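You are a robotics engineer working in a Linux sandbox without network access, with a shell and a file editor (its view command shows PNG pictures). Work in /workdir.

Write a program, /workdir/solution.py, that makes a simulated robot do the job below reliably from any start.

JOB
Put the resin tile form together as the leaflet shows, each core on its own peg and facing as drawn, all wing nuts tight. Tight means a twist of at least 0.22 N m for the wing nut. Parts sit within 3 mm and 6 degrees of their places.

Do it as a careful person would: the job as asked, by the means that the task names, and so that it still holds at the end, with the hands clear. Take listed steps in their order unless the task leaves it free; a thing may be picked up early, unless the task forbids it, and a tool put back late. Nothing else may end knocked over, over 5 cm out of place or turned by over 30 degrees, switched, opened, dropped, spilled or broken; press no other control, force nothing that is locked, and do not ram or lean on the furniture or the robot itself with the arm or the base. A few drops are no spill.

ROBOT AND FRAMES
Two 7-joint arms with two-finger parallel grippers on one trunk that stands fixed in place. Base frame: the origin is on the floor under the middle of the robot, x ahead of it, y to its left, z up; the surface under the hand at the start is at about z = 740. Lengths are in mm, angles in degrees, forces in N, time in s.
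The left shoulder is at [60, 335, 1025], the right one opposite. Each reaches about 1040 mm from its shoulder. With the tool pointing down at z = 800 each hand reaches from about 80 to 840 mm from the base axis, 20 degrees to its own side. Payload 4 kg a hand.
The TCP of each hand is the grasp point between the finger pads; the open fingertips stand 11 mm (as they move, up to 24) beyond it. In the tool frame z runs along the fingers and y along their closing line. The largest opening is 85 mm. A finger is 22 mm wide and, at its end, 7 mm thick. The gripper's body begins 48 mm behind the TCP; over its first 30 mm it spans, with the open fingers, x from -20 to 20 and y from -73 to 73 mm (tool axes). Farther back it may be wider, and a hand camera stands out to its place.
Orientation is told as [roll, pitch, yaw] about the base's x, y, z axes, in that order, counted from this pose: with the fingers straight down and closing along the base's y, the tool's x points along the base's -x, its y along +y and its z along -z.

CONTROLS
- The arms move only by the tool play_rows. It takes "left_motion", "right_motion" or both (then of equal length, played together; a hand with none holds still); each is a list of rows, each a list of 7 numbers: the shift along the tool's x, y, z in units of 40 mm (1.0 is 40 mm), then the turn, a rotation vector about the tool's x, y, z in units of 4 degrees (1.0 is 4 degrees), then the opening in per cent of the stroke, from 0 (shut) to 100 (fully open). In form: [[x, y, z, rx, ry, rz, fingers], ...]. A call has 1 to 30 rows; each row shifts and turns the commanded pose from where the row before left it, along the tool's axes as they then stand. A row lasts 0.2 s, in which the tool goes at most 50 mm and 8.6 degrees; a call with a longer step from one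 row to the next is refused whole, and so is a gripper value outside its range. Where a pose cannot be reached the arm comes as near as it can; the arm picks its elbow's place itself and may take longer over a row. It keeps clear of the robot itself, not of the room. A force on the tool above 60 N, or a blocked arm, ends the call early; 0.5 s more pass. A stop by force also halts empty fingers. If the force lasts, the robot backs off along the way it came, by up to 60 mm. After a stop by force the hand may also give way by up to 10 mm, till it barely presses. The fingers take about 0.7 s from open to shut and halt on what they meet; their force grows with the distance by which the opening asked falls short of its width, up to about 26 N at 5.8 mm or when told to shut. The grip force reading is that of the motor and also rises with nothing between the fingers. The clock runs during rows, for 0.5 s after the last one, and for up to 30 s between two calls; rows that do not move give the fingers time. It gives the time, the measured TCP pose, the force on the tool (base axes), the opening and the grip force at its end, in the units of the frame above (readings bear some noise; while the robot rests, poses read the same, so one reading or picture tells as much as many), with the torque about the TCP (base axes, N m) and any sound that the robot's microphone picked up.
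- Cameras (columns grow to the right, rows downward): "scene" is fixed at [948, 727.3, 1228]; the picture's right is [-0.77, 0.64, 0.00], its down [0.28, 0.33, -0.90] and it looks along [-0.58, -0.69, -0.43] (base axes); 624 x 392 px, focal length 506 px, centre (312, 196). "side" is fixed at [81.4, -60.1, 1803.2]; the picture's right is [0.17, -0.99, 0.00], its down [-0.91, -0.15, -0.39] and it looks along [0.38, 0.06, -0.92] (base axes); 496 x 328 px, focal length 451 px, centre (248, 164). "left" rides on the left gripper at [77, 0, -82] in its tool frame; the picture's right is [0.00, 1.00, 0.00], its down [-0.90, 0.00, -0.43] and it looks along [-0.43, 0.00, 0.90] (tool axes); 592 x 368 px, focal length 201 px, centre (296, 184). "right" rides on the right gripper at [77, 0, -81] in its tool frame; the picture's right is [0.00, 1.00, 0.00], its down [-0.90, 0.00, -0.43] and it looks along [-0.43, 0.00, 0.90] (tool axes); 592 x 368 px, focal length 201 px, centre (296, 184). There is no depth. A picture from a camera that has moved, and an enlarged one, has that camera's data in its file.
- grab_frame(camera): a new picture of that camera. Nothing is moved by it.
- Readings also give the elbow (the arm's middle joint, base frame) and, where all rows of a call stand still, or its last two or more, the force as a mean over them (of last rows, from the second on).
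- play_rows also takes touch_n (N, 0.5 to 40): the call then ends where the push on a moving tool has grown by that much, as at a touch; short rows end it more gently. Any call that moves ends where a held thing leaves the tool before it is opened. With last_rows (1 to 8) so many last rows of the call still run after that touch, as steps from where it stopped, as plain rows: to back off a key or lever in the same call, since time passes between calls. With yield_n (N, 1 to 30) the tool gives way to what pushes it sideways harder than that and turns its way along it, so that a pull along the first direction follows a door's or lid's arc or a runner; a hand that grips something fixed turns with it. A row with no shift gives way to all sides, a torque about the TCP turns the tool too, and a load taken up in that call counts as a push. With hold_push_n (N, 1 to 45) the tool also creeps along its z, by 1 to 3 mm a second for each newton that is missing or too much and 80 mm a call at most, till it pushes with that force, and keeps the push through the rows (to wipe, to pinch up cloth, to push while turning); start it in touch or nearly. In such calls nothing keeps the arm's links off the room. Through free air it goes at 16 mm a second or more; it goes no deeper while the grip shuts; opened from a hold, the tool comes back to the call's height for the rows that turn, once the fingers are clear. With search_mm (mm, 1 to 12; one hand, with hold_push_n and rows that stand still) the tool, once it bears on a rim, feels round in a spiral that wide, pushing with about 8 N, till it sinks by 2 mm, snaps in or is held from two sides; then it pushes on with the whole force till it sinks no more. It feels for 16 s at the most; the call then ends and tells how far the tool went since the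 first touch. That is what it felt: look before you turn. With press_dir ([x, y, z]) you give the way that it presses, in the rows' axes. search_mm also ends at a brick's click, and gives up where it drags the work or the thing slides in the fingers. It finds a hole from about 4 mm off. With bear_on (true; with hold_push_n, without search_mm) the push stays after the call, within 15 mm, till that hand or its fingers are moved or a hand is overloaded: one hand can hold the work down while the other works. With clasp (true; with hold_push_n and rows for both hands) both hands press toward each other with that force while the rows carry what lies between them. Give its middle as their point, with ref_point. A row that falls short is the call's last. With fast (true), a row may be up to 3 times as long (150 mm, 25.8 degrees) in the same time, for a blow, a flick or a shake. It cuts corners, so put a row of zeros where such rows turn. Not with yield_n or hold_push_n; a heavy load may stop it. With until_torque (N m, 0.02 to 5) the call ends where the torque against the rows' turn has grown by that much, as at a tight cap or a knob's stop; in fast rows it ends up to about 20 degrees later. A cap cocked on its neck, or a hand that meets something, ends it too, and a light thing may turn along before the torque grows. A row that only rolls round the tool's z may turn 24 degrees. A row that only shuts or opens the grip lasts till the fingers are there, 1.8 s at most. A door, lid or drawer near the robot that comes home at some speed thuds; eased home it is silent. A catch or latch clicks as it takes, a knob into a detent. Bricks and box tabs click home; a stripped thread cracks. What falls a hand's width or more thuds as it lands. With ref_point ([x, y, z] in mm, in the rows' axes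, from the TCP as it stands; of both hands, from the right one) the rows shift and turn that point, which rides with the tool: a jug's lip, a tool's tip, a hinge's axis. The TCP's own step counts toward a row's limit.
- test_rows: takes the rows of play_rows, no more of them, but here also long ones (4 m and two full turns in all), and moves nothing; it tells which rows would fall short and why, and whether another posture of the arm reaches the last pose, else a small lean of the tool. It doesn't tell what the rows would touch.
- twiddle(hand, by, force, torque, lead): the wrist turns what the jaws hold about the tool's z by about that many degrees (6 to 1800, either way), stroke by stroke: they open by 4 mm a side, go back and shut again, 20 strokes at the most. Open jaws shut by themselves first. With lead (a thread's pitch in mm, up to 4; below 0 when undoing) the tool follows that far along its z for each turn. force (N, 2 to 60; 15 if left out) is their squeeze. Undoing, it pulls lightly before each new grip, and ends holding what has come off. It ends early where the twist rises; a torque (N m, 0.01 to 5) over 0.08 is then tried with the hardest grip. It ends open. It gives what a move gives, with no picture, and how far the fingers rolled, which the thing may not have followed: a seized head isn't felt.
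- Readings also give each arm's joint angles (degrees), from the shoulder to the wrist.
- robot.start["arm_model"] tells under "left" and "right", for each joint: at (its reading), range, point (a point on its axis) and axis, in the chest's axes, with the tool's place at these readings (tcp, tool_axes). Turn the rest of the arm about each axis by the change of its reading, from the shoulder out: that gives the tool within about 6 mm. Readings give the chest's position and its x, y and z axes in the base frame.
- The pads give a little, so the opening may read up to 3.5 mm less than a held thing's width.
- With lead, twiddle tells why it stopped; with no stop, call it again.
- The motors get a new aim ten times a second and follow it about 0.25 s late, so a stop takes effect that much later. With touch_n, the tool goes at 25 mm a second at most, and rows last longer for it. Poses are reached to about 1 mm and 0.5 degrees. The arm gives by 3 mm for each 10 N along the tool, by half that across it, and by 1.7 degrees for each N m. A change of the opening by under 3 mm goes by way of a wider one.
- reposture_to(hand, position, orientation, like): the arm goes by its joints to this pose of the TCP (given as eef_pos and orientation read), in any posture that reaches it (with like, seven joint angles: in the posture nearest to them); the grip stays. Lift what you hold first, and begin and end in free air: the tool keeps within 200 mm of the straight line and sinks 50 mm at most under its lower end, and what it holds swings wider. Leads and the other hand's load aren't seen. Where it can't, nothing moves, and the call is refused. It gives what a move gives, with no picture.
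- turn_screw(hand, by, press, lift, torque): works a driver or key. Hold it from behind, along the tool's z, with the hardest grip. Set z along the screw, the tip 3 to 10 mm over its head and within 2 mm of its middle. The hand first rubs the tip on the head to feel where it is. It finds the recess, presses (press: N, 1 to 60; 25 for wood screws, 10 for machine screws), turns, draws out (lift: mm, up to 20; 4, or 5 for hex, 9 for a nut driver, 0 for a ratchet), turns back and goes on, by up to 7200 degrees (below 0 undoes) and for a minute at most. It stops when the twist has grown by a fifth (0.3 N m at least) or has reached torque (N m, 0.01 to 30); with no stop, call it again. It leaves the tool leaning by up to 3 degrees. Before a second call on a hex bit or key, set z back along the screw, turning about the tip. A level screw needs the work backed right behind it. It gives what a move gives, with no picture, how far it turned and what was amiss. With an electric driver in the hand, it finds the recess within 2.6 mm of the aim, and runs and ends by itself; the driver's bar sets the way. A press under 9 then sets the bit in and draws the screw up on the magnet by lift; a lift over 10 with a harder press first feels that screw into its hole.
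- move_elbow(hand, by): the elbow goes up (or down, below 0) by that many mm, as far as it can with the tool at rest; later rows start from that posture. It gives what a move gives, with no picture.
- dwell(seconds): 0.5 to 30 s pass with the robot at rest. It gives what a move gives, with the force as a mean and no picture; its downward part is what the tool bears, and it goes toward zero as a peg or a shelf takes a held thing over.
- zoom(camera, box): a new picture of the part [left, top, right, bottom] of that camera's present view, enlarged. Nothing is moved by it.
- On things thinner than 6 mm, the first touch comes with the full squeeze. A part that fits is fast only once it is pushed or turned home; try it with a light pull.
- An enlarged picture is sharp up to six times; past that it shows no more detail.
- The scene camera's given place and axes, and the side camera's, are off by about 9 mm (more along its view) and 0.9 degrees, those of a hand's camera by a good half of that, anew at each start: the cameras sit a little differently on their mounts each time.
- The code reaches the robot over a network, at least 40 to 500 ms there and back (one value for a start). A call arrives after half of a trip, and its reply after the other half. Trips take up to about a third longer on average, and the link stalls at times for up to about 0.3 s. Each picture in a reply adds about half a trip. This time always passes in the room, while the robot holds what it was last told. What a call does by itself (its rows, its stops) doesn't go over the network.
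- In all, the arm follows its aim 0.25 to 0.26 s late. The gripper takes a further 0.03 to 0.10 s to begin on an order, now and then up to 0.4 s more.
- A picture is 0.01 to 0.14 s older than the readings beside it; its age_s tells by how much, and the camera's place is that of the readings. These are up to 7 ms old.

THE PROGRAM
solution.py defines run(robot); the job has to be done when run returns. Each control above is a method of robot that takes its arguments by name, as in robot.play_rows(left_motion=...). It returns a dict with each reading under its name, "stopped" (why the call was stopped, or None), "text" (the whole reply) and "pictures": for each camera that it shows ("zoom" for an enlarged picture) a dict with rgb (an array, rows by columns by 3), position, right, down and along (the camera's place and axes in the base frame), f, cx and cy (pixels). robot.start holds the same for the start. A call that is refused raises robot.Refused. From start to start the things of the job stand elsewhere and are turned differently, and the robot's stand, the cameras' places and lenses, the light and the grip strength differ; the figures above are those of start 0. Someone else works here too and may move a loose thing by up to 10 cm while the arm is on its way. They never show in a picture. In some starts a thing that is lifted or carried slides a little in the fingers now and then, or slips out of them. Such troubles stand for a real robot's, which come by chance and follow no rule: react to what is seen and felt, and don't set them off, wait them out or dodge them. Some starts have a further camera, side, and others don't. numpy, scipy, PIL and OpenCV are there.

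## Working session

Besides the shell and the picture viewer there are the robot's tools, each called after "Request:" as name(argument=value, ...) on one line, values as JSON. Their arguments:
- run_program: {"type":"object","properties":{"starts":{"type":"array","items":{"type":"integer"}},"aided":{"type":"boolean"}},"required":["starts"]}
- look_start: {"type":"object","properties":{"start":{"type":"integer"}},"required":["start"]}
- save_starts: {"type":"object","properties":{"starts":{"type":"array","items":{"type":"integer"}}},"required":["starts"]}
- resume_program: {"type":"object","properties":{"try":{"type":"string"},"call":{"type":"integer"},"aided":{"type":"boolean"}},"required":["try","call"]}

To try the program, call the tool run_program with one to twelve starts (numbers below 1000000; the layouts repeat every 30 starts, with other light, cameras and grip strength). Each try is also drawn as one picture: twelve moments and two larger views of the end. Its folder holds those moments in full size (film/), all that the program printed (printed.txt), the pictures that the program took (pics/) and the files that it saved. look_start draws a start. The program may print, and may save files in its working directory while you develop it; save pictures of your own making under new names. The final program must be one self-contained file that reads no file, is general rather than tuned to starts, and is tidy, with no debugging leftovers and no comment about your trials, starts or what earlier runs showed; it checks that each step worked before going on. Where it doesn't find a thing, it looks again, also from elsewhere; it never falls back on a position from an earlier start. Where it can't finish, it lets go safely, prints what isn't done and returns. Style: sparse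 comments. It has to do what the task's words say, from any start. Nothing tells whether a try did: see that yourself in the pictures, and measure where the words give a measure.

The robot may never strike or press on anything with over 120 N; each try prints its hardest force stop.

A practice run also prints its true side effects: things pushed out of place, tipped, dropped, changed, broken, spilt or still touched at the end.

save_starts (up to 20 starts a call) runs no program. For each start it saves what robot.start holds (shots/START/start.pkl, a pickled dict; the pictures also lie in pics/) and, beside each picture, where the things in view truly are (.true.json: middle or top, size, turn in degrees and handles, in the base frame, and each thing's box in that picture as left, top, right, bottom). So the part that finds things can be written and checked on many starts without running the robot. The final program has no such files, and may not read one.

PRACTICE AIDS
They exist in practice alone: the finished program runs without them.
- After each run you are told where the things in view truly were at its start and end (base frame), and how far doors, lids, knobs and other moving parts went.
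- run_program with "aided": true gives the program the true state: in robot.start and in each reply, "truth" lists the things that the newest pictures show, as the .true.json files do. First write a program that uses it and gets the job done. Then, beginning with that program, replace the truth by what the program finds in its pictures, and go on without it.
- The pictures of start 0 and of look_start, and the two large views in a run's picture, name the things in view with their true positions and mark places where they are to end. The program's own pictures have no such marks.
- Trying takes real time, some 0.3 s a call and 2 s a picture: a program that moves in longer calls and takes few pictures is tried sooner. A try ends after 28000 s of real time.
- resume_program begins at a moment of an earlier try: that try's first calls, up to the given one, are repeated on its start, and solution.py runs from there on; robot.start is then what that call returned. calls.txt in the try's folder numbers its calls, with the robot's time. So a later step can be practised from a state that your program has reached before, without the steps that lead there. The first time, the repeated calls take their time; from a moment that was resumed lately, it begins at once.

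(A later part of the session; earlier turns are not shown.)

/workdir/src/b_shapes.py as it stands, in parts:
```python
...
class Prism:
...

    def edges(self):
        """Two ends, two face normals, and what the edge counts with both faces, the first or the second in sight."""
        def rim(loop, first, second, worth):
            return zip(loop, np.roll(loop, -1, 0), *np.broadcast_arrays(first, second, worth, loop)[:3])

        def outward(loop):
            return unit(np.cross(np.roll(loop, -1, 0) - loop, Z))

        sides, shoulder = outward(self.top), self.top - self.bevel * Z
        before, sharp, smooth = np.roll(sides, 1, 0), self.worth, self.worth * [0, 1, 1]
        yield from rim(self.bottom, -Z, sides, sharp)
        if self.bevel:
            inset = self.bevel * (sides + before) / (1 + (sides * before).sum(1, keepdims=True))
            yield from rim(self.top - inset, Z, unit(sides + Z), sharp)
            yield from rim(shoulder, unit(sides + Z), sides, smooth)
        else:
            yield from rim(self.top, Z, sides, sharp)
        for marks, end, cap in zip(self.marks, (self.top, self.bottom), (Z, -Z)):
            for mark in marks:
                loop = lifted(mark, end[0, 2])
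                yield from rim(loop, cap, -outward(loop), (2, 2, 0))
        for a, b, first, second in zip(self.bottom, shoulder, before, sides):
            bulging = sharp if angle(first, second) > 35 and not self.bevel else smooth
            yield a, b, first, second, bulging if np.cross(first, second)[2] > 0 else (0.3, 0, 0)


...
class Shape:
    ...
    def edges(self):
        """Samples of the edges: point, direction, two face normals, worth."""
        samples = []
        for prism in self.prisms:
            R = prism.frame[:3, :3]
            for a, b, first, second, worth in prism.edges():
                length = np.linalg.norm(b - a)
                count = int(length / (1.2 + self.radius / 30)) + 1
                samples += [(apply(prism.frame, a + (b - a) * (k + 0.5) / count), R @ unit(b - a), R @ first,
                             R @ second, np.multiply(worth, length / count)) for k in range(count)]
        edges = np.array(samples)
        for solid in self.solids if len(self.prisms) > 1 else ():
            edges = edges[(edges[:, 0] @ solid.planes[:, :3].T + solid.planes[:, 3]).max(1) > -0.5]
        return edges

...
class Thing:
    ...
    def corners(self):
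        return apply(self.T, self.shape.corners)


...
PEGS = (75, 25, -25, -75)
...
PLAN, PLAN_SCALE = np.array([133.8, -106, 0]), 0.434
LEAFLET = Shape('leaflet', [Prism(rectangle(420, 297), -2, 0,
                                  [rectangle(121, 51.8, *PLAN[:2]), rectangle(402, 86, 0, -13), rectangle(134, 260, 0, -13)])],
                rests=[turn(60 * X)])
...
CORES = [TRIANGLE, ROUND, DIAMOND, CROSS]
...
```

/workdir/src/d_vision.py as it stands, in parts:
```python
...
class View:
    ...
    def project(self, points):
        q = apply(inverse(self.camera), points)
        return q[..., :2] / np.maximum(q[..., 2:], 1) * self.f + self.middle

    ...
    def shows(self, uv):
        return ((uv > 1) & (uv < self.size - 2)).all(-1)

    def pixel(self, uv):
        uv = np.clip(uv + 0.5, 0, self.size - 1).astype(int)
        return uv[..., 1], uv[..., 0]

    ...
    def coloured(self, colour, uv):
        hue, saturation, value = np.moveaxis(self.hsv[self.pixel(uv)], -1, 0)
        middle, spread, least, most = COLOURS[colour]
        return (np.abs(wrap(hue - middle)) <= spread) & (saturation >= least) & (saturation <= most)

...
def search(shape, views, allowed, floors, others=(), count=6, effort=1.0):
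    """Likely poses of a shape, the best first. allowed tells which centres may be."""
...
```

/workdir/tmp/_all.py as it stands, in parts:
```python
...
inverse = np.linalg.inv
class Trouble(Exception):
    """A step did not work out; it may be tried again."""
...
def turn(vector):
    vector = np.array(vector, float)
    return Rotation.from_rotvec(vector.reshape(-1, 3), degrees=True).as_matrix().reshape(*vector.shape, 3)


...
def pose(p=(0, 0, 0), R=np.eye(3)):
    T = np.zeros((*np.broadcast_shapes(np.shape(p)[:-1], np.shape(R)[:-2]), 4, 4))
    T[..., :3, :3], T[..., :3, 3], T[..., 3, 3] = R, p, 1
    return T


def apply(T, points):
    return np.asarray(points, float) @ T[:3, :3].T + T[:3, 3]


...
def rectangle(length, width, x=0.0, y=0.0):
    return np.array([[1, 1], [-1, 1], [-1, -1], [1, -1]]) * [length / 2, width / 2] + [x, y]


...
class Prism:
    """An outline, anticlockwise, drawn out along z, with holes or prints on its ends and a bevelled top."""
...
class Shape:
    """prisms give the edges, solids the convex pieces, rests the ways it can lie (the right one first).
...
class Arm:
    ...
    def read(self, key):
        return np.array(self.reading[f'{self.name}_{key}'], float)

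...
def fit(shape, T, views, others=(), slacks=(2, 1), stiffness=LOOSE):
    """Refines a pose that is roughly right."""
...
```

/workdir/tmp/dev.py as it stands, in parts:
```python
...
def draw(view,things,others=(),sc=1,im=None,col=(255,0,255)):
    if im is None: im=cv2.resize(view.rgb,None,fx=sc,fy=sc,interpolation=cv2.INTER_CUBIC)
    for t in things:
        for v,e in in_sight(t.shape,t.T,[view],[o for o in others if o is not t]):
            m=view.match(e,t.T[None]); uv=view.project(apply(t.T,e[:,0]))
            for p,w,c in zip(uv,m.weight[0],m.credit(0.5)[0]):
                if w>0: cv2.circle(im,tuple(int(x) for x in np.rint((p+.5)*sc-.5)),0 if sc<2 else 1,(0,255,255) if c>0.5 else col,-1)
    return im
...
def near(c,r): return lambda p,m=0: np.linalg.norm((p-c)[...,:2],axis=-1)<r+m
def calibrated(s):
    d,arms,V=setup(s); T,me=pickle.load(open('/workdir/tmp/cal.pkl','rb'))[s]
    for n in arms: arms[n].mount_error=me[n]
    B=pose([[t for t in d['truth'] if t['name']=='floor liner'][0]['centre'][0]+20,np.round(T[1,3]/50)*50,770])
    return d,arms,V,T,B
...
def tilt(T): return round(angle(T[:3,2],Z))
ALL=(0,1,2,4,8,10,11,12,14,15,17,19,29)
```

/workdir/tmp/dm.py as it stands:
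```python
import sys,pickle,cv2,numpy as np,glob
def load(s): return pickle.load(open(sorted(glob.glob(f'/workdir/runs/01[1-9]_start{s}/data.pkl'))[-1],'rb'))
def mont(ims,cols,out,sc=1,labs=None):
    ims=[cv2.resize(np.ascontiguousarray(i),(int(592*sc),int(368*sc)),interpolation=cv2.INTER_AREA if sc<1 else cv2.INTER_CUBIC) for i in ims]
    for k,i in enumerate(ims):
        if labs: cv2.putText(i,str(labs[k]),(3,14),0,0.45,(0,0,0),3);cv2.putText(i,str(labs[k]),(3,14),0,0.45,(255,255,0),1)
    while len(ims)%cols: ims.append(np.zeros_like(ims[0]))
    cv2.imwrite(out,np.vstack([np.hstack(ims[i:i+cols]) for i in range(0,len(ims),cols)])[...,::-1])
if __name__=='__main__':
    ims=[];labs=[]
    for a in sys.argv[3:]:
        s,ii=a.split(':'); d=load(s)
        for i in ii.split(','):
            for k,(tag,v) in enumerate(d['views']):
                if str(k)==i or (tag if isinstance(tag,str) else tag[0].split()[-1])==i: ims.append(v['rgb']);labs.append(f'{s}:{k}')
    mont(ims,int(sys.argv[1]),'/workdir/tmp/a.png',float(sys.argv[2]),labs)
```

View /workdir/tmp/a.png

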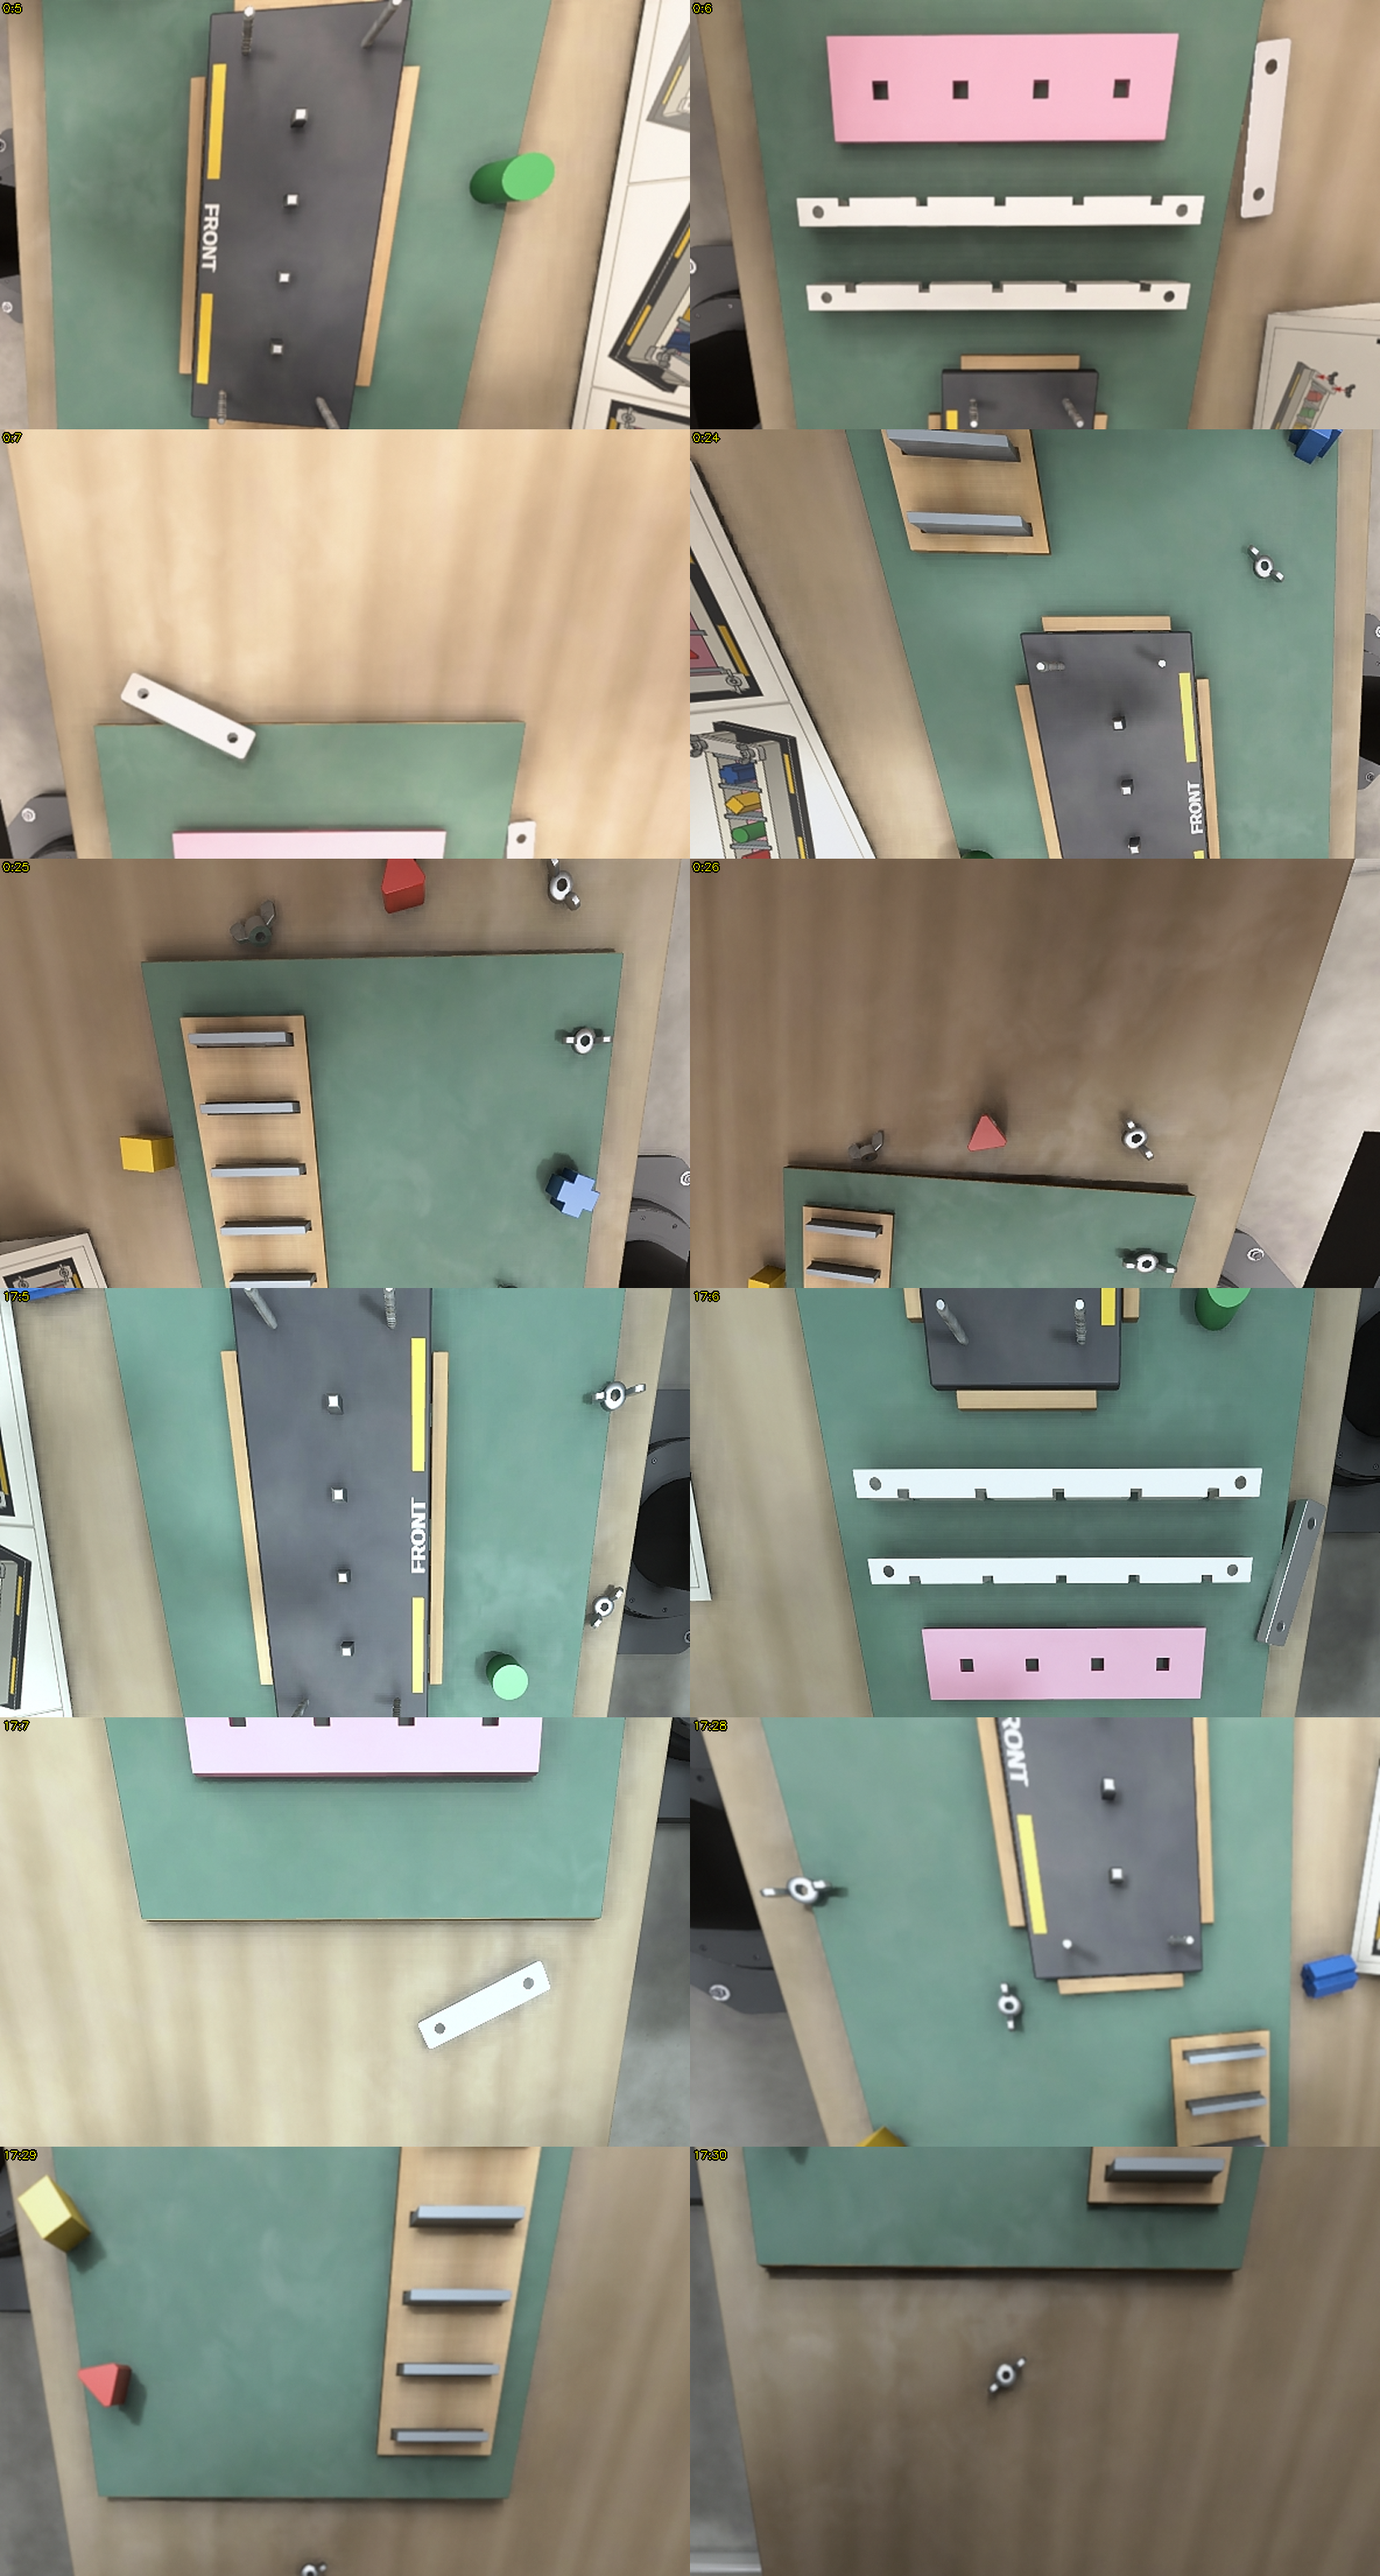

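```bash
cd /workdir; df -h . | tail -1; tail -32 runs/010_start30/printed.txt | cut -c1-260; cat >> src/d_vision.py <<'E'


def read_plan(view, leaflet):
    """Where the leaflet's plan puts each core and how it is turned, in the form's frame."""
    cell = np.array(list(itertools.product(np.arange(-19, 19.1, 0.5), np.arange(-19, 19.1, 0.5), [0])))
    radius, goals = np.linalg.norm(cell, axis=1), {}
    lab = cv2.cvtColor(view.rgb.astype(np.float32) / 255, cv2.COLOR_RGB2Lab)
    for peg in PEGS:
        uv = view.project(apply(leaflet, PLAN + PLAN_SCALE * (cell + peg * Y) @ turn(90 * Z).T))
        colours = lab[view.pixel(uv)]
        inner, outer = (np.linalg.norm(colours - np.median(colours[ring], 0), axis=1) for ring in (radius < 5, radius > 18))
        drawn = (inner < outer) & (radius < 18)
        core = max(CORES, key=lambda core: view.coloured(core.colour, uv[radius < 5]).sum())
        if not view.shows(uv).all() or not 0.15 < drawn.mean() < 0.6:
            raise Trouble('the plan on the leaflet is not clear')

        def likeness(yaw):
            points = (cell - cell[drawn].mean(0)) @ turn(yaw * Z)
            return (drawn == np.any([solid.depth(points) < 0 for solid in core.solids], 0)).mean()
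        yaw = max(range(0, 360, 90 if core.keys > 1 else 45), key=likeness)
        print(core.name, yaw, [round(likeness(a), 3) for a in range(0, 180, 45)], drawn.mean().round(2))  #dbg
        if likeness(yaw) > 0.85:
            goals[core] = pose([0, peg, 28], turn(yaw * Z))
    if len(goals) < len(CORES):
        raise Trouble('the plan on the leaflet is not clear')
    return goals
E
python - <<'E'
import re
p='/workdir/src/b_shapes.py'; s=open(p).read()
s=s.replace('''    def edges(self):
        """Two ends''','''    def depth(self, points):
        """How far the points lie outside its hull; below zero inside."""
        return (points @ self.planes[:, :3].T + self.planes[:, 3]).max(-1)

    def edges(self):
        """Two ends''')
s=s.replace("edges = edges[(edges[:, 0] @ solid.planes[:, :3].T + solid.planes[:, 3]).max(1) > -0.5]","edges = edges[solid.depth(edges[:, 0]) > -0.5]")
open(p,'w').write(s)
E
cat > tmp/t11.py <<'E'
exec(open('/workdir/tmp/dev.py').read())
ims=[]
for s in ALL:
    d,arms,V,T,B=calibrated(s); t0=time.time()
    W=[v for v in V if v.tag=='leaflet']
    if not W: continue
    f=search(LEAFLET,W,near(T[:3,3]+[280,0,0],250),[740],effort=2)
    x=f[0]; print(s,[round(y.score,2) for y in f],apply(inverse(T),x.centre).round(1),tilt(x.T),np.degrees(np.arctan2(x.T[1,0],x.T[0,0])).round(1),x.corners[:,2].min().round(1),round(time.time()-t0,1))
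    ims.append(draw(W[0],[x]))
    try: read_plan(W[0],x.T)
    except Trouble as e: print(e)
mont(ims[:6],3,'/workdir/tmp/a.png',.8)
E
python tmp/t11.py
```

```text
/dev/vda        252G  2.0G   80G   3% /
clock 1797869101.3919072
{'stopped': None, 'every row is in reach': '', 'pictures': {}}
{'stopped': None, 'left hand would fall short': 'row 1 (row 1: joint 4 at its end (1 is at the shoulder); short by 405.0 mm and 0.0 degrees; no clear posture reaches the last pose from here)', 'pictures': {}}
{'stopped': None, 'left hand would fall short': 'row 1, 2 (row 1: joint 6, 7 at its end (1 is at the shoulder); short by 1.0 mm and 89.0 degrees; another posture of the arm reaches the last pose)', 'pictures': {}}
wall in t 36.6 [460.8 123.6 837.7] [-0.6  0.1 33.5] F [ 0.2 -0.6 -1.6] T [ 0.02 -0.01  0.01] w 16.1 31.3  
wall in t 58.9 [425.5  -2.9 866.5] [  0.4  -0.3 -89.9] F [ 0.2 -0.1  0.1] T [ 0.02 -0.01 -0.05] w 15.9 30.6 stopped in row 3  
bar shut t 71.7 [621.6 294.7 776.7] [-0.2 -0.2 97. ] F [ 0.3  0.7 -0.2] T [-0.01  0.03 -0.03] w 0.0 23.3  
bar [ 0.22  0.6  -4.1 ]
nut shut t 94.4 [ 325.2 -457.6  766.6] [ -0.1  -0.3 -51.9] F [-0.3 -0.4  0.1] T [-0.01 -0.01  0.02] w 0.1 23.7  
nut [ 0.07  0.66 65.5 ]
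turn t 108.9 [425.5 116.5 862.1] [ -0.3  -0.1 179.7] F [-0.8  0.2  3.3] T [ 0.01  0.02 -0.03] w 0.1 23.7  
nut [ 0.37  0.56 65.2 ]
regrip t 115.4 [424.9 119.  863.8] [0.5 0.  0. ] F [-0.5  1.7  4.5] T [0.08 0.03 0.01] w 0.0 25.2  
turn t 120.8 [426.4 116.8 861.9] [ -0.4  -0.1 179.9] F [-0.9  0.   3.9] T [0.02 0.04 0.01] w 0.0 21.2  
nut [ 1.27  0.86 65.  ]
regrip t 128.1 [425.6 119.5 864.1] [ 0.6  0.2 -0.1] F [0.1 1.6 4.6] T [ 0.07  0.05 -0.03] w 0.0 23.8  
turn t 131.1 [426.8 117.2 861.8] [ -0.4   0.  179.8] F [ 0.3 -0.7  2.6] T [-0.04  0.03 -0.01] w 0.0 21.7  
turn t 139.2 [427.2 117.4 861.9] [ -0.5  -0.1 179.8] F [ 0.3 -0.8  4.7] T [-0.02  0.   -0.04] w 0.0 21.8  
turn t 147.7 [425.6 117.1 861.8] [  -0.2   -0.1 -179.9] F [-1.2  0.   8.2] T [-0.03  0.05  0.  ] w 0.0 21.8  
turn t 156.3 [425.9 117.4 861.8] [  -0.2   -0.2 -179.7] F [-1.4 -0.2  9.5] T [0.02 0.07 0.06] w 0.0 20.9  
turn t 165.5 [417.3 120.3 855.6] [  -0.4   -1.4 -179.2] F [-9.2  3.8  1.3] T [0.16 0.19 0.05] w 0.0 20.4  
STOP stopped in row 5 (right hand): the torque grew by the amount asked; the commanded pose is now the measured one [419.6 137.5 860.9]
turn t 170.6 [419.6 137.5 860.9] [  1.9  -3.  106.7] F [-2.8  6.1 -2. ] T [ 0.02 -0.03 -0.02] w 0.0 20.0 stopped in row 5  
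stopped in row 5 (right hand): the torque grew by the amount asked; the commanded pose is now the measured one
dwell t 171.8 [419.6 137.5 860.8] [  2.   -2.9 106.5] F [-3.9  7.2 -2.7] T [ 0.18  0.08 -0.05] w 0.0 21.4  
clock 178.82103061676025
0 [np.float64(0.64), np.float64(0.61), np.float64(0.68), np.float64(0.62), np.float64(0.56), np.float64(0.43)] [284.9 -22.1 107. ] 60 -85.1 744.6 1.6
red core 270 [np.float64(0.889), np.float64(0.943), np.float64(0.874), np.float64(0.924)] 0.24
green core 0 [np.float64(0.93), np.float64(0.93), np.float64(0.93), np.float64(0.93)] 0.29
yellow core 0 [np.float64(0.935), np.float64(0.907), np.float64(0.935), np.float64(0.907)] 0.26
blue core 0 [np.float64(0.934), np.float64(0.886), np.float64(0.934), np.float64(0.886)] 0.34
1 [np.float64(0.77), np.float64(0.68), np.float64(0.67), np.float64(0.66), np.float64(0.73), np.float64(0.69)] [366.8 -51.8  83.2] 44 103.0 713.8 1.1
red core 90 [np.float64(0.656), np.float64(0.653), np.float64(0.674), np.float64(0.665)] 0.35
red core 180 [np.float64(0.767), np.float64(0.767), np.float64(0.777), np.float64(0.779)] 0.23
red core 90 [np.float64(0.652), np.float64(0.655), np.float64(0.691), np.float64(0.658)] 0.34
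red core 270 [np.float64(0.657), np.float64(0.665), np.float64(0.647), np.float64(0.671)] 0.35
the plan on the leaflet is not clear
2 [np.float64(0.66), np.float64(0.64), np.float64(0.79), np.float64(0.63), np.float64(0.68), np.float64(0.49)] [303.  -15.1 107. ] 60 -86.8 744.9 1.4
red core 270 [np.float64(0.896), np.float64(0.932), np.float64(0.863), np.float64(0.928)] 0.26
green core 0 [np.float64(0.948), np.float64(0.948), np.float64(0.948), np.float64(0.948)] 0.3
yellow core 0 [np.float64(0.944), np.float64(0.914), np.float64(0.944), np.float64(0.914)] 0.28
blue core 0 [np.float64(0.933), np.float64(0.904), np.float64(0.933), np.float64(0.904)] 0.37
4 [np.float64(0.82), np.float64(0.71), np.float64(0.71), np.float64(0.77), np.float64(0.67), np.float64(0.64)] [380.2   2.7  83.3] 43 107.7 728.1 1.0
red core 180 [np.float64(0.653), np.float64(0.647), np.float64(0.644), np.float64(0.634)] 0.25
red core 270 [np.float64(0.663), np.float64(0.675), np.float64(0.626), np.float64(0.677)] 0.36
red core 180 [np.float64(0.652), np.float64(0.648), np.float64(0.597), np.float64(0.645)] 0.31
red core 0 [np.float64(0.658), np.float64(0.632), np.float64(0.624), np.float64(0.636)] 0.31
the plan on the leaflet is not clear
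8 [np.float64(0.62), np.float64(0.62), np.float64(0.6), np.float64(0.54), np.float64(0.43), np.float64(0.25)] [258.5 -65.6 107.6] 60 -87.5 744.7 1.2
red core 270 [np.float64(0.894), np.float64(0.93), np.float64(0.864), np.float64(0.934)] 0.23
green core 0 [np.float64(0.945), np.float64(0.945), np.float64(0.945), np.float64(0.945)] 0.3
yellow core 0 [np.float64(0.947), np.float64(0.913), np.float64(0.947), np.float64(0.913)] 0.28
blue core 0 [np.float64(0.933), np.float64(0.897), np.float64(0.933), np.float64(0.897)] 0.36
10 [np.float64(0.66), np.float64(0.65), np.float64(0.68), np.float64(0.73), np.float64(0.62), np.float64(0.64)] [292.5  33.9 107.8] 60 -86.2 746.6 0.9
red core 270 [np.float64(0.888), np.float64(0.925), np.float64(0.844), np.float64(0.928)] 0.26
green core 0 [np.float64(0.958), np.float64(0.958), np.float64(0.958), np.float64(0.958)] 0.33
yellow core 0 [np.float64(0.946), np.float64(0.899), np.float64(0.946), np.float64(0.899)] 0.27
blue core 0 [np.float64(0.942), np.float64(0.908), np.float64(0.942), np.float64(0.908)] 0.39
11 [np.float64(0.63), np.float64(0.63), np.float64(0.66), np.float64(0.63), np.float64(0.52), np.float64(0.52)] [293.4 -32.5 107.9] 58 -91.8 750.3 1.1
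red core 270 [np.float64(0.901), np.float64(0.927), np.float64(0.856), np.float64(0.935)] 0.24
green core 0 [np.float64(0.937), np.float64(0.937), np.float64(0.937), np.float64(0.937)] 0.29
yellow core 0 [np.float64(0.935), np.float64(0.91), np.float64(0.935), np.float64(0.91)] 0.26
blue core 0 [np.float64(0.936), np.float64(0.889), np.float64(0.936), np.float64(0.889)] 0.39
12 [np.float64(0.67), np.float64(0.67), np.float64(0.74), np.float64(0.63), np.float64(0.74), np.float64(0.66)] [291.   10.1 106. ] 57 -99.7 749.6 1.2
red core 270 [np.float64(0.877), np.float64(0.93), np.float64(0.85), np.float64(0.923)] 0.25
green core 0 [np.float64(0.948), np.float64(0.948), np.float64(0.948), np.float64(0.948)] 0.31
yellow core 0 [np.float64(0.949), np.float64(0.906), np.float64(0.949), np.float64(0.906)] 0.28
blue core 0 [np.float64(0.95), np.float64(0.902), np.float64(0.95), np.float64(0.902)] 0.38
14 [np.float64(0.75), np.float64(0.81), np.float64(0.79), np.float64(0.71), np.float64(0.71), np.float64(0.86)] [287.9  64.3 107. ] 57 -94.9 749.6 1.7
red core 270 [np.float64(0.886), np.float64(0.921), np.float64(0.845), np.float64(0.931)] 0.27
green core 0 [np.float64(0.966), np.float64(0.966), np.float64(0.966), np.float64(0.966)] 0.34
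yellow core 0 [np.float64(0.943), np.float64(0.901), np.float64(0.943), np.float64(0.901)] 0.27
blue core 0 [np.float64(0.946), np.float64(0.907), np.float64(0.946), np.float64(0.907)] 0.41
15 [np.float64(0.64), np.float64(0.64), np.float64(0.63), np.float64(0.63), np.float64(0.66), np.float64(0.44)] [307.9  45.1 108.4] 59 -82.0 746.4 1.2
red core 270 [np.float64(0.868), np.float64(0.929), np.float64(0.83), np.float64(0.916)] 0.27
green core 0 [np.float64(0.923), np.float64(0.923), np.float64(0.923), np.float64(0.923)] 0.29
yellow core 0 [np.float64(0.932), np.float64(0.921), np.float64(0.932), np.float64(0.921)] 0.28
blue core 0 [np.float64(0.917), np.float64(0.907), np.float64(0.917), np.float64(0.907)] 0.42
17 [np.float64(0.7), np.float64(0.7), np.float64(0.69), np.float64(0.69), np.float64(0.75), np.float64(0.7)] [303.7  51.6 107. ] 57 -96.9 749.9 1.7
red core 270 [np.float64(0.863), np.float64(0.921), np.float64(0.845), np.float64(0.915)] 0.29
green core 0 [np.float64(0.961), np.float64(0.961), np.float64(0.961), np.float64(0.961)] 0.34
yellow core 0 [np.float64(0.94), np.float64(0.889), np.float64(0.94), np.float64(0.889)] 0.27
blue core 0 [np.float64(0.942), np.float64(0.903), np.float64(0.942), np.float64(0.903)] 0.42
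19 [np.float64(0.82), np.float64(0.63), np.float64(0.63), np.float64(0.62), np.float64(0.58), np.float64(0.56)] [385.5  60.6 118.2] 90 8.3 738.3 0.9
red core 180 [np.float64(0.641), np.float64(0.652), np.float64(0.659), np.float64(0.612)] 0.34
red core 180 [np.float64(0.745), np.float64(0.753), np.float64(0.764), np.float64(0.713)] 0.23
red core 270 [np.float64(0.724), np.float64(0.72), np.float64(0.644), np.float64(0.728)] 0.26
red core 270 [np.float64(0.722), np.float64(0.722), np.float64(0.647), np.float64(0.731)] 0.25
the plan on the leaflet is not clear
29 [np.float64(0.67), np.float64(0.67), np.float64(0.66), np.float64(0.72), np.float64(0.66), np.float64(0.48)] [292.9  35.9 106.8] 61 -90.5 744.2 1.1
red core 270 [np.float64(0.885), np.float64(0.934), np.float64(0.84), np.float64(0.927)] 0.26
green core 0 [np.float64(0.962), np.float64(0.962), np.float64(0.962), np.float64(0.962)] 0.33
yellow core 0 [np.float64(0.957), np.float64(0.904), np.float64(0.957), np.float64(0.904)] 0.3
blue core 0 [np.float64(0.946), np.float64(0.904), np.float64(0.946), np.float64(0.904)] 0.39
```

View /workdir/tmp/a.png

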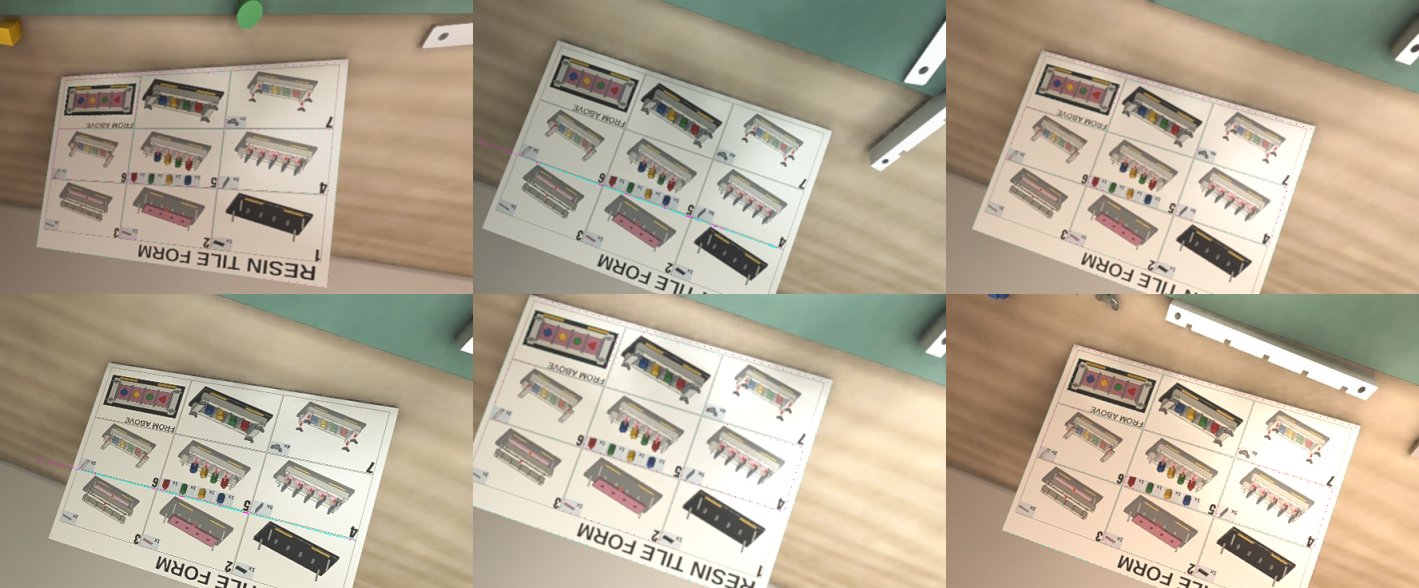

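```bash
cd /workdir; cat > tmp/t12.py <<'E'
exec(open('/workdir/tmp/dev.py').read())
outs=[]
for s in (0,8):
    d,arms,V,T,B=calibrated(s)
    W=[v for v in V if v.tag=='leaflet']
    f=search(LEAFLET,W,near(T[:3,3]+[280,0,0],250),[740],effort=2); x=f[0]
    grid=Shape('g',[Prism(rectangle(402,86,0,-13),-0.1,0,[rectangle(121, 51.8, *PLAN[:2]), rectangle(134, 260, 0, -13)])])
    WW=W+[v for v in V if v.tag in('over','cal')]
    x=fit(grid,x.T,WW,slacks=(3,2,1)); print(x.score,tilt(x.T),x.centre, apply(x.T,[0,-148.5,0]))
    g=np.stack(np.meshgrid(np.arange(-230,230,.5),np.arange(170,-170,-.5)),-1); g=np.concatenate([g,0*g[...,:1]],-1)
    uv=W[0].project(apply(x.T,g)).astype(np.float32)
    im=cv2.remap(W[0].rgb,uv[...,0],uv[...,1],cv2.INTER_CUBIC); outs.append(im)
    L=cv2.cvtColor(im,cv2.COLOR_RGB2LAB).astype(float)
    from scipy.signal import find_peaks
    for ax,co in ((0,g[0,:,0]),(1,g[:,0,1])):
        pr=np.median(L[...,0],axis=ax); 
        dk=ndimage.gaussian_filter1d(pr,1.5,order=2); print('lines',co[find_peaks(dk,height=0.25)[0]])
        e=np.linalg.norm(ndimage.gaussian_filter1d(np.median(L,axis=ax),1.5,axis=0,order=1),axis=1); print('steps',co[find_peaks(e,height=2)[0]])
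cv2.imwrite('/workdir/tmp/a.png',outs[1][...,::-1])
E
python tmp/t12.py; grep -il "nut" runs/0*/printed.txt | head -20; grep -E "^(nut|turn|regrip|STOP|dwell|touch)" runs/010_start60/printed.txt | cut -c1-170 | head -40
```

```text
0.6285741075270486 60 [747.17 -22.61 875.88] [673.48 -30.25 747.18]
lines [-210.5 -200.  -166.5 -160.5 -157.  -154.  -145.  -139.  -135.  -131.5 -128.5 -122.5 -119.  -115.5 -100.   -97.5  -92.   -88.   -65.5  -38.5  -35.5  -31.5  -28.   -19.5  -17.5  -12.    -5.    -1.
    8.5   14.5   18.    20.    36.    39.    44.    69.    74.    99.   102.   105.   111.5  118.5  124.5  128.   133.   137.5  140.5  145.5  172.   177.5  195.5  201.   206.   211.5]
steps [-209.5 -201.  -199.  -159.5 -139.5 -134.5 -132.5 -127.5 -119.5 -115.  -102.5  -96.5  -93.   -66.5  -64.   -39.5  -30.5  -16.5  -12.5   15.5   17.5   36.5   42.5   45.    67.5   70.5   96.5  173.
  178.   199.5  202.5  210. ]
lines [ 150.5  146.5  142.5  140.5  134.   127.5  125.   118.5  114.    82.    78.    73.5   70.    64.    61.    53.    48.5   31.    14.   -24.   -27.5  -31.   -35.   -57.   -89.5  -93.   -96.   -99.
 -103.5 -112.5 -116.5 -124.  -127.5 -131.  -135.  -144.  -152.5]
steps [ 149.5  143.5  124.   119.5  117.5   79.    74.5   51.    48.    33.    29.5  -36.   -56.   -58.5  -92.   -95.  -118.  -123.5 -128.5 -131.5 -142.5 -145.5 -151.  -154.5 -156.5]
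0.6474579059336601 61 [821.63 -17.62 877.35] [748.98 -21.23 747.88]
lines [-212.5 -201.5 -174.  -170.5 -168.5 -164.5 -158.5 -147.5 -142.  -138.5 -135.  -132.  -122.5 -119.5 -115.5 -103.5 -100.   -95.5  -92.   -69.   -43.   -40.   -36.5  -34.5  -31.   -24.5  -21.5  -14.5
   -9.5   -5.5    8.5   13.5   23.5   31.    35.    39.    45.    65.    72.5   97.    99.   102.5  113.   116.5  121.5  131.   135.5  143.   148.5  156.5  160.   169.   172.5  174.   186.5  190.5
  194.5  200.5  209.   227.5]
steps [-211.5 -171.  -145.5 -143.  -138.  -135.5 -131.  -118.5 -104.5  -99.5  -96.5  -91.5  -70.   -67.   -43.5  -20.5  -16.    -9.    -6.5    9.5   13.    32.5   38.    45.5   64.    67.5   94.    96.
  103.   170.   174.5  198.   201.5  208.   227. ]
lines [ 150.5  140.   132.   126.   124.   118.5  101.5   82.    78.    73.5   70.    63.5   50.5   46.    31.    13.5  -14.   -20.   -23.5  -27.5  -36.5  -41.   -57.   -82.   -85.   -90.5  -95.   -99.5
 -104.  -109.  -113.  -118.  -125.5 -128.5 -132.  -144.5 -153. ]
steps [ 149.5  141.   139.   123.   119.5  117.    82.5   79.    75.    71.    50.    45.    32.5   30.    12.5  -37.   -42.   -55.5  -58.5  -81.   -84.   -93.  -103.5 -108.5 -114.  -119.  -124.5 -126.5
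 -129.5 -133.  -143.5 -146.  -152.  -155. ]
runs/003_start0/printed.txt
runs/009_start0/printed.txt
runs/010_start30/printed.txt
runs/010_start60/printed.txt
nut shut t 89.2 [ 327.3 -458.2  765.3] [  0.2  -0.2 -52.2] F [-0.2 -1.1  0.2] T [ 0.01 -0.01  0.  ] w 14.5 23.6  
nut [ 0.6   0.16 55.8 ]
turn t 103.2 [424.3 117.1 844.6] [  -0.2   -0.7 -179.9] F [-3.2  0.5  2.8] T [0.   0.07 0.02] w 14.5 24.3  
nut [-2.6   1.16 49.  ]
regrip t 109.7 [427.9 116.6 843.3] [0.2 0.3 0. ] F [1.2 2.7 0.3] T [0.03 0.01 0.02] w 14.5 23.9  
turn t 115.0 [425.4 116.8 842.3] [   0.    -0.5 -180. ] F [-4.1  0.8  3.3] T [0.01 0.09 0.03] w 14.5 23.6  
nut [-1.5   0.86 46.7 ]
regrip t 121.6 [428.  116.  840.4] [ 0.3  0.2 -0.1] F [-0.5  3.3  0.7] T [0.06 0.02 0.  ] w 14.5 23.1  
turn t 124.4 [425.6 116.6 839.6] [ -0.1  -0.4 179.6] F [-4.6 -1.9 -0.2] T [-0.01  0.04  0.03] w 14.5 24.2  
turn t 133.0 [425.4 116.5 839.4] [ -0.2  -0.4 179.8] F [-3.9 -1.5  0.4] T [0.   0.05 0.03] w 14.5 24.1  
turn t 140.8 [425.7 116.7 838.5] [ -0.4  -0.4 179.8] F [-3.2 -1.7  0. ] T [-0.01  0.08  0.  ] w 14.5 23.3  
turn t 148.2 [426.5 116.3 837.4] [  -0.2   -0.3 -180. ] F [-2.4 -3.   0.2] T [0.06 0.02 0.  ] w 14.5 23.5  
turn t 155.4 [426.1 116.5 836.9] [ -0.3  -0.5 179.8] F [-4.1 -1.8 -0.9] T [-0.01  0.11  0.03] w 14.5 23.9  
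turn t 163.1 [426.9 116.3 836.1] [ -0.3  -0.2 179.9] F [-1.9 -0.8  0.8] T [0.06 0.08 0.02] w 14.5 23.7  
turn t 170.3 [425.9 116.6 835.5] [ -0.1  -0.3 179.6] F [-5.1 -2.9  0.3] T [-0.01  0.13 -0.01] w 14.5 23.4  
turn t 178.8 [426.1 116.3 834.3] [ -0.2  -0.2 179.6] F [-4.5 -3.1 -0.9] T [0.02 0.09 0.02] w 14.7 23.8  
turn t 187.1 [427.  116.4 834.1] [  -0.3   -0.4 -179.9] F [-2.   1.3  0.1] T [0.03 0.07 0.01] w 14.5 23.6  
turn t 194.5 [425.9 116.3 832.4] [  -0.3   -0.4 -179.9] F [-2.8 -0.8  0.1] T [ 0.05  0.04 -0.01] w 14.5 23.6  
STOP stopped in row 4 (right hand): the torque grew by the amount asked; the commanded pose is now the measured one [427.2 116.1 832.4]
turn t 201.0 [427.2 116.1 832.4] [ -0.3   0.2 -59.3] F [-0.4  1.   0.3] T [-0.06 -0.01  0.24] w 15.1 23.8 stopped in row 4  
dwell t 202.1 [427.2 116.1 832.4] [ -0.4   0.2 -59.6] F [-0.2  0.5 -1. ] T [-0.03  0.02  0.26] w 15.1 23.8  
```

View /workdir/tmp/a.png

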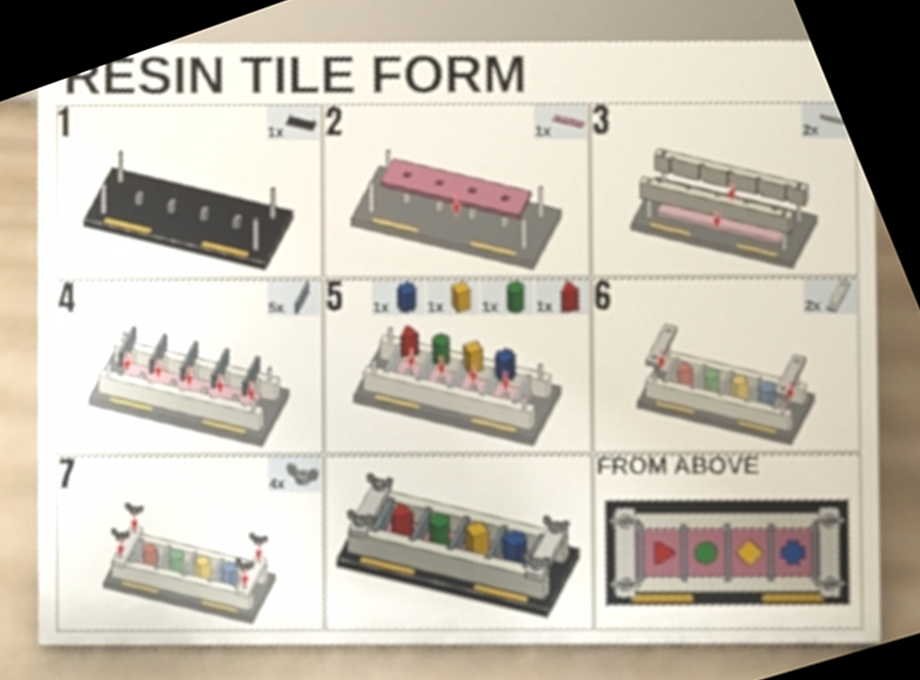

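```bash
cd /workdir; grep -n "def run" -A70 runs/010_start60/solution.py | cut -c1-240 | tail -48; grep -vE "^(turn|regrip)" runs/010_start60/printed.txt | cut -c1-200 | tail -22
```

```text
48-    L=H(robot,'left'); Rh=H(robot,'right'); Rh.go([400,-450,1000]); pics=[]
49-    for rows in ([[0,0,0,0,0,0,100]],[[-15,0,0,0,0,0,100]],[[0,0,0,0,0,40,100],[0,0,1,0,0,0,100]]):
50-        r=robot.test_rows(left_motion=rows); print({k:v for k,v in r.items() if k!='text'})
51-    sc=robot.start['pictures']['scene']; P=np.array([480,250,1000.]); d=sc['position']-P; az=np.degrees(np.arctan2(d[1],d[0])); el=np.degrees(np.arctan2(d[2],np.hypot(d[0],d[1])))
52-    def shot(half,z):
53-        q=np.array([sc['right'],sc['down'],sc['along']])@(L.p+L.R@[0,0,z]-sc['position']); u,v=sc['cx']+sc['f']*q[0]/q[2],sc['cy']+sc['f']*q[1]/q[2]; w=sc['f']*half/q[2]
54-        try: p=robot.zoom(camera='scene',box=[float(max(0,u-w*1.6)),float(max(0,v-w)),float(min(624,u+w*1.6)),float(min(392,v+w))])['pictures']['zoom']
55-        except Exception as e: print(e); return
56-        p['tcp']=(L.p,L.R); p['w']=L.get('grip_width'); pics.append(p)
57-    T=Rot.from_rotvec(np.radians(el)*np.array([np.sin(np.radians(az)),-np.cos(np.radians(az)),0])).as_matrix()
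58-    P=np.array([480,250,900.])
59-    for w in (85,45,14):
60-        L.go(P,T@rpy(0,0,(az%180)),w=w,still=3); shot(70,-40)
61-    L.go(P,T@rpy(0,0,(az%180)+90),still=3); shot(70,-40); shot(150,-120)
62-    pickle.dump(pics,open('grip.pkl','wb'))
63-    L.go([442,194,900],rpy())
64-    for y,side in ((194,1),(246,-1)):
65-        L.go([442,y,900],rpy(),w=36); z=789-20+tip(16)
66-        L.go([442,y,z+25],rpy()); L.go([442,y,z],rpy(),touch_n=5); L.grip(0)
67-        off=L.p-[442,y,772]; off[1]=0
68-        L.by([0,0,110],4,still=3)
69-        yaw=90 if side==1 else 270
70-        o=rpy(0,0,yaw)@R0@off; R=rpy(0,0,yaw+.26)
71-        if side<0: L.go(plate(0,100,110)+o,rpy(0,0,135))
72-        L.go(plate(36*side,0,110)+o,R); L.go(plate(36*side,0,77)+o,R); L.go(plate(36*side,0,77)+o,R)
73-        L.by([0,0,-64],10,touch_n=10); L.say('wall in'); L.grip(30); L.by([0,0,70],2)
74-        if side<0: L.go(plate(0,100,150),rpy(0,0,135))
75-    h=L; c=np.array([620.85,294.5,745]); R=rpy(0,0,96.6); z=741+tip(22)
76-    h.go([*c[:2],900],R,w=42); h.go([*c[:2],z+16],R); h.go([*c[:2],z],R,touch_n=5); h.grip(0); h.say('bar shut')
77-    off=R.T@(h.p-c); off[1]=0; h.by([0,0,130],4); R=rpy(0,0,.26); off=R@off
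78-    h.go(plate(0,117,100)+off,R); h.go(plate(0,117,66)+off,R); h.go(plate(0,117,66)+off,R); h.zoom(plate(0,117,60),70)
79-    h.by([0,0,-31],8,touch_n=8); print('bar',h.p-plate(0,117,39)-off); h.grip(30); h.by([0,0,60],2); h.go([420,350,950],rpy(0,0,45))
80-    h=Rh; c=np.array([325.2,-457.9,740]); R=rpy(0,0,-52); z=742+tip(14)
81-    h.go([*c[:2],900],R,w=30); h.go([*c[:2],z+20],R); h.go([*c[:2],z],R,touch_n=5); h.grip(0); h.say('nut shut')
82-    off=R.T@(h.p-c); off[1]=0; h.by([0,0,130],4); R=rpy(0,0,0); off=R@off; S=plate(-36,117,0)
83-    h.go(S+[0,0,100]+off,R); h.go(S+[0,0,61]+off,R); h.go(S+[0,0,61]+off,R)
84-    h.by([0,0,-12],6,touch_n=4); print('nut',h.p-S-off); h.zoom(S+[0,0,60],30)
85-    for i in range(2):
86-        h.play([[0,0,0,0,0,5.625,0]]*8,hold_push_n=4); h.say('turn'); print('nut',h.p-S-off)
87-        h.grip(44); h.play([[0,0,0,0,0,-5.625,h.g]]*8+[[0]*6+[h.g]]); h.grip(0); h.say('regrip')
88-    for i in range(26):
89-        h.play([[0,0,.5/8/40,0,0,5.625,0]]*8,until_torque=.3); h.say('turn')
90-        if h.last['stopped']: print(h.last['stopped']); break
91-        g=44/.85
92-        h.play([[0]*6+[g]]+[[0,0,0,0,0,-5.625,g]]*8+[[0]*6+[g]]+[[0]*7])
93-        if i%6==0: h.zoom(S+[0,0,55],30)
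94-    h.last=robot.dwell(seconds=.5); h.say('dwell'); h.zoom(S+[0,0,55],30)
95-    print('clock',time.time()-t0)
clock 1797869101.3904436
{'stopped': None, 'every row is in reach': '', 'pictures': {}}
{'stopped': None, 'left hand would fall short': 'row 1 (row 1: joint 4 at its end (1 is at the shoulder); short by 379.0 mm and 0.0 degrees; no clear posture reaches the last pose from here)', 'pictur
{'stopped': None, 'left hand would fall short': 'row 1, 2 (row 1: joint 6, 7 at its end (1 is at the shoulder); short by 2.0 mm and 76.0 degrees; another posture of the arm reaches the last pose)', 'p
wall in t 32.9 [497.5  -0.8 808.6] [-0.3 -0.2 90.1] F [-1.7  1.1  5.4] T [ 0.    0.08 -0.02] w 15.9 23.6  
wall in t 57.3 [426.5  -0.9 809. ] [ -0.1   0.2 -89.6] F [-0.5  3.8  5.9] T [ 0.12  0.07 -0.01] w 16.0 24.5  
bar shut t 70.2 [620.  295.5 776.8] [ 0.  -0.6 96.8] F [ 0.2 -0.2  0.1] T [-0.03  0.02  0.  ] w 0.0 19.5  
bar [-1.46 -0.   -5.5 ]
nut shut t 89.2 [ 327.3 -458.2  765.3] [  0.2  -0.2 -52.2] F [-0.2 -1.1  0.2] T [ 0.01 -0.01  0.  ] w 14.5 23.6  
nut [ 0.6   0.16 55.8 ]
nut [-2.6   1.16 49.  ]
nut [-1.5   0.86 46.7 ]
STOP stopped in row 4 (right hand): the torque grew by the amount asked; the commanded pose is now the measured one [427.2 116.1 832.4]
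stopped in row 4 (right hand): the torque grew by the amount asked; the commanded pose is now the measured one
dwell t 202.1 [427.2 116.1 832.4] [ -0.4   0.2 -59.6] F [-0.2  0.5 -1. ] T [-0.03  0.02  0.26] w 15.1 23.8  
clock 267.9334542751312
```

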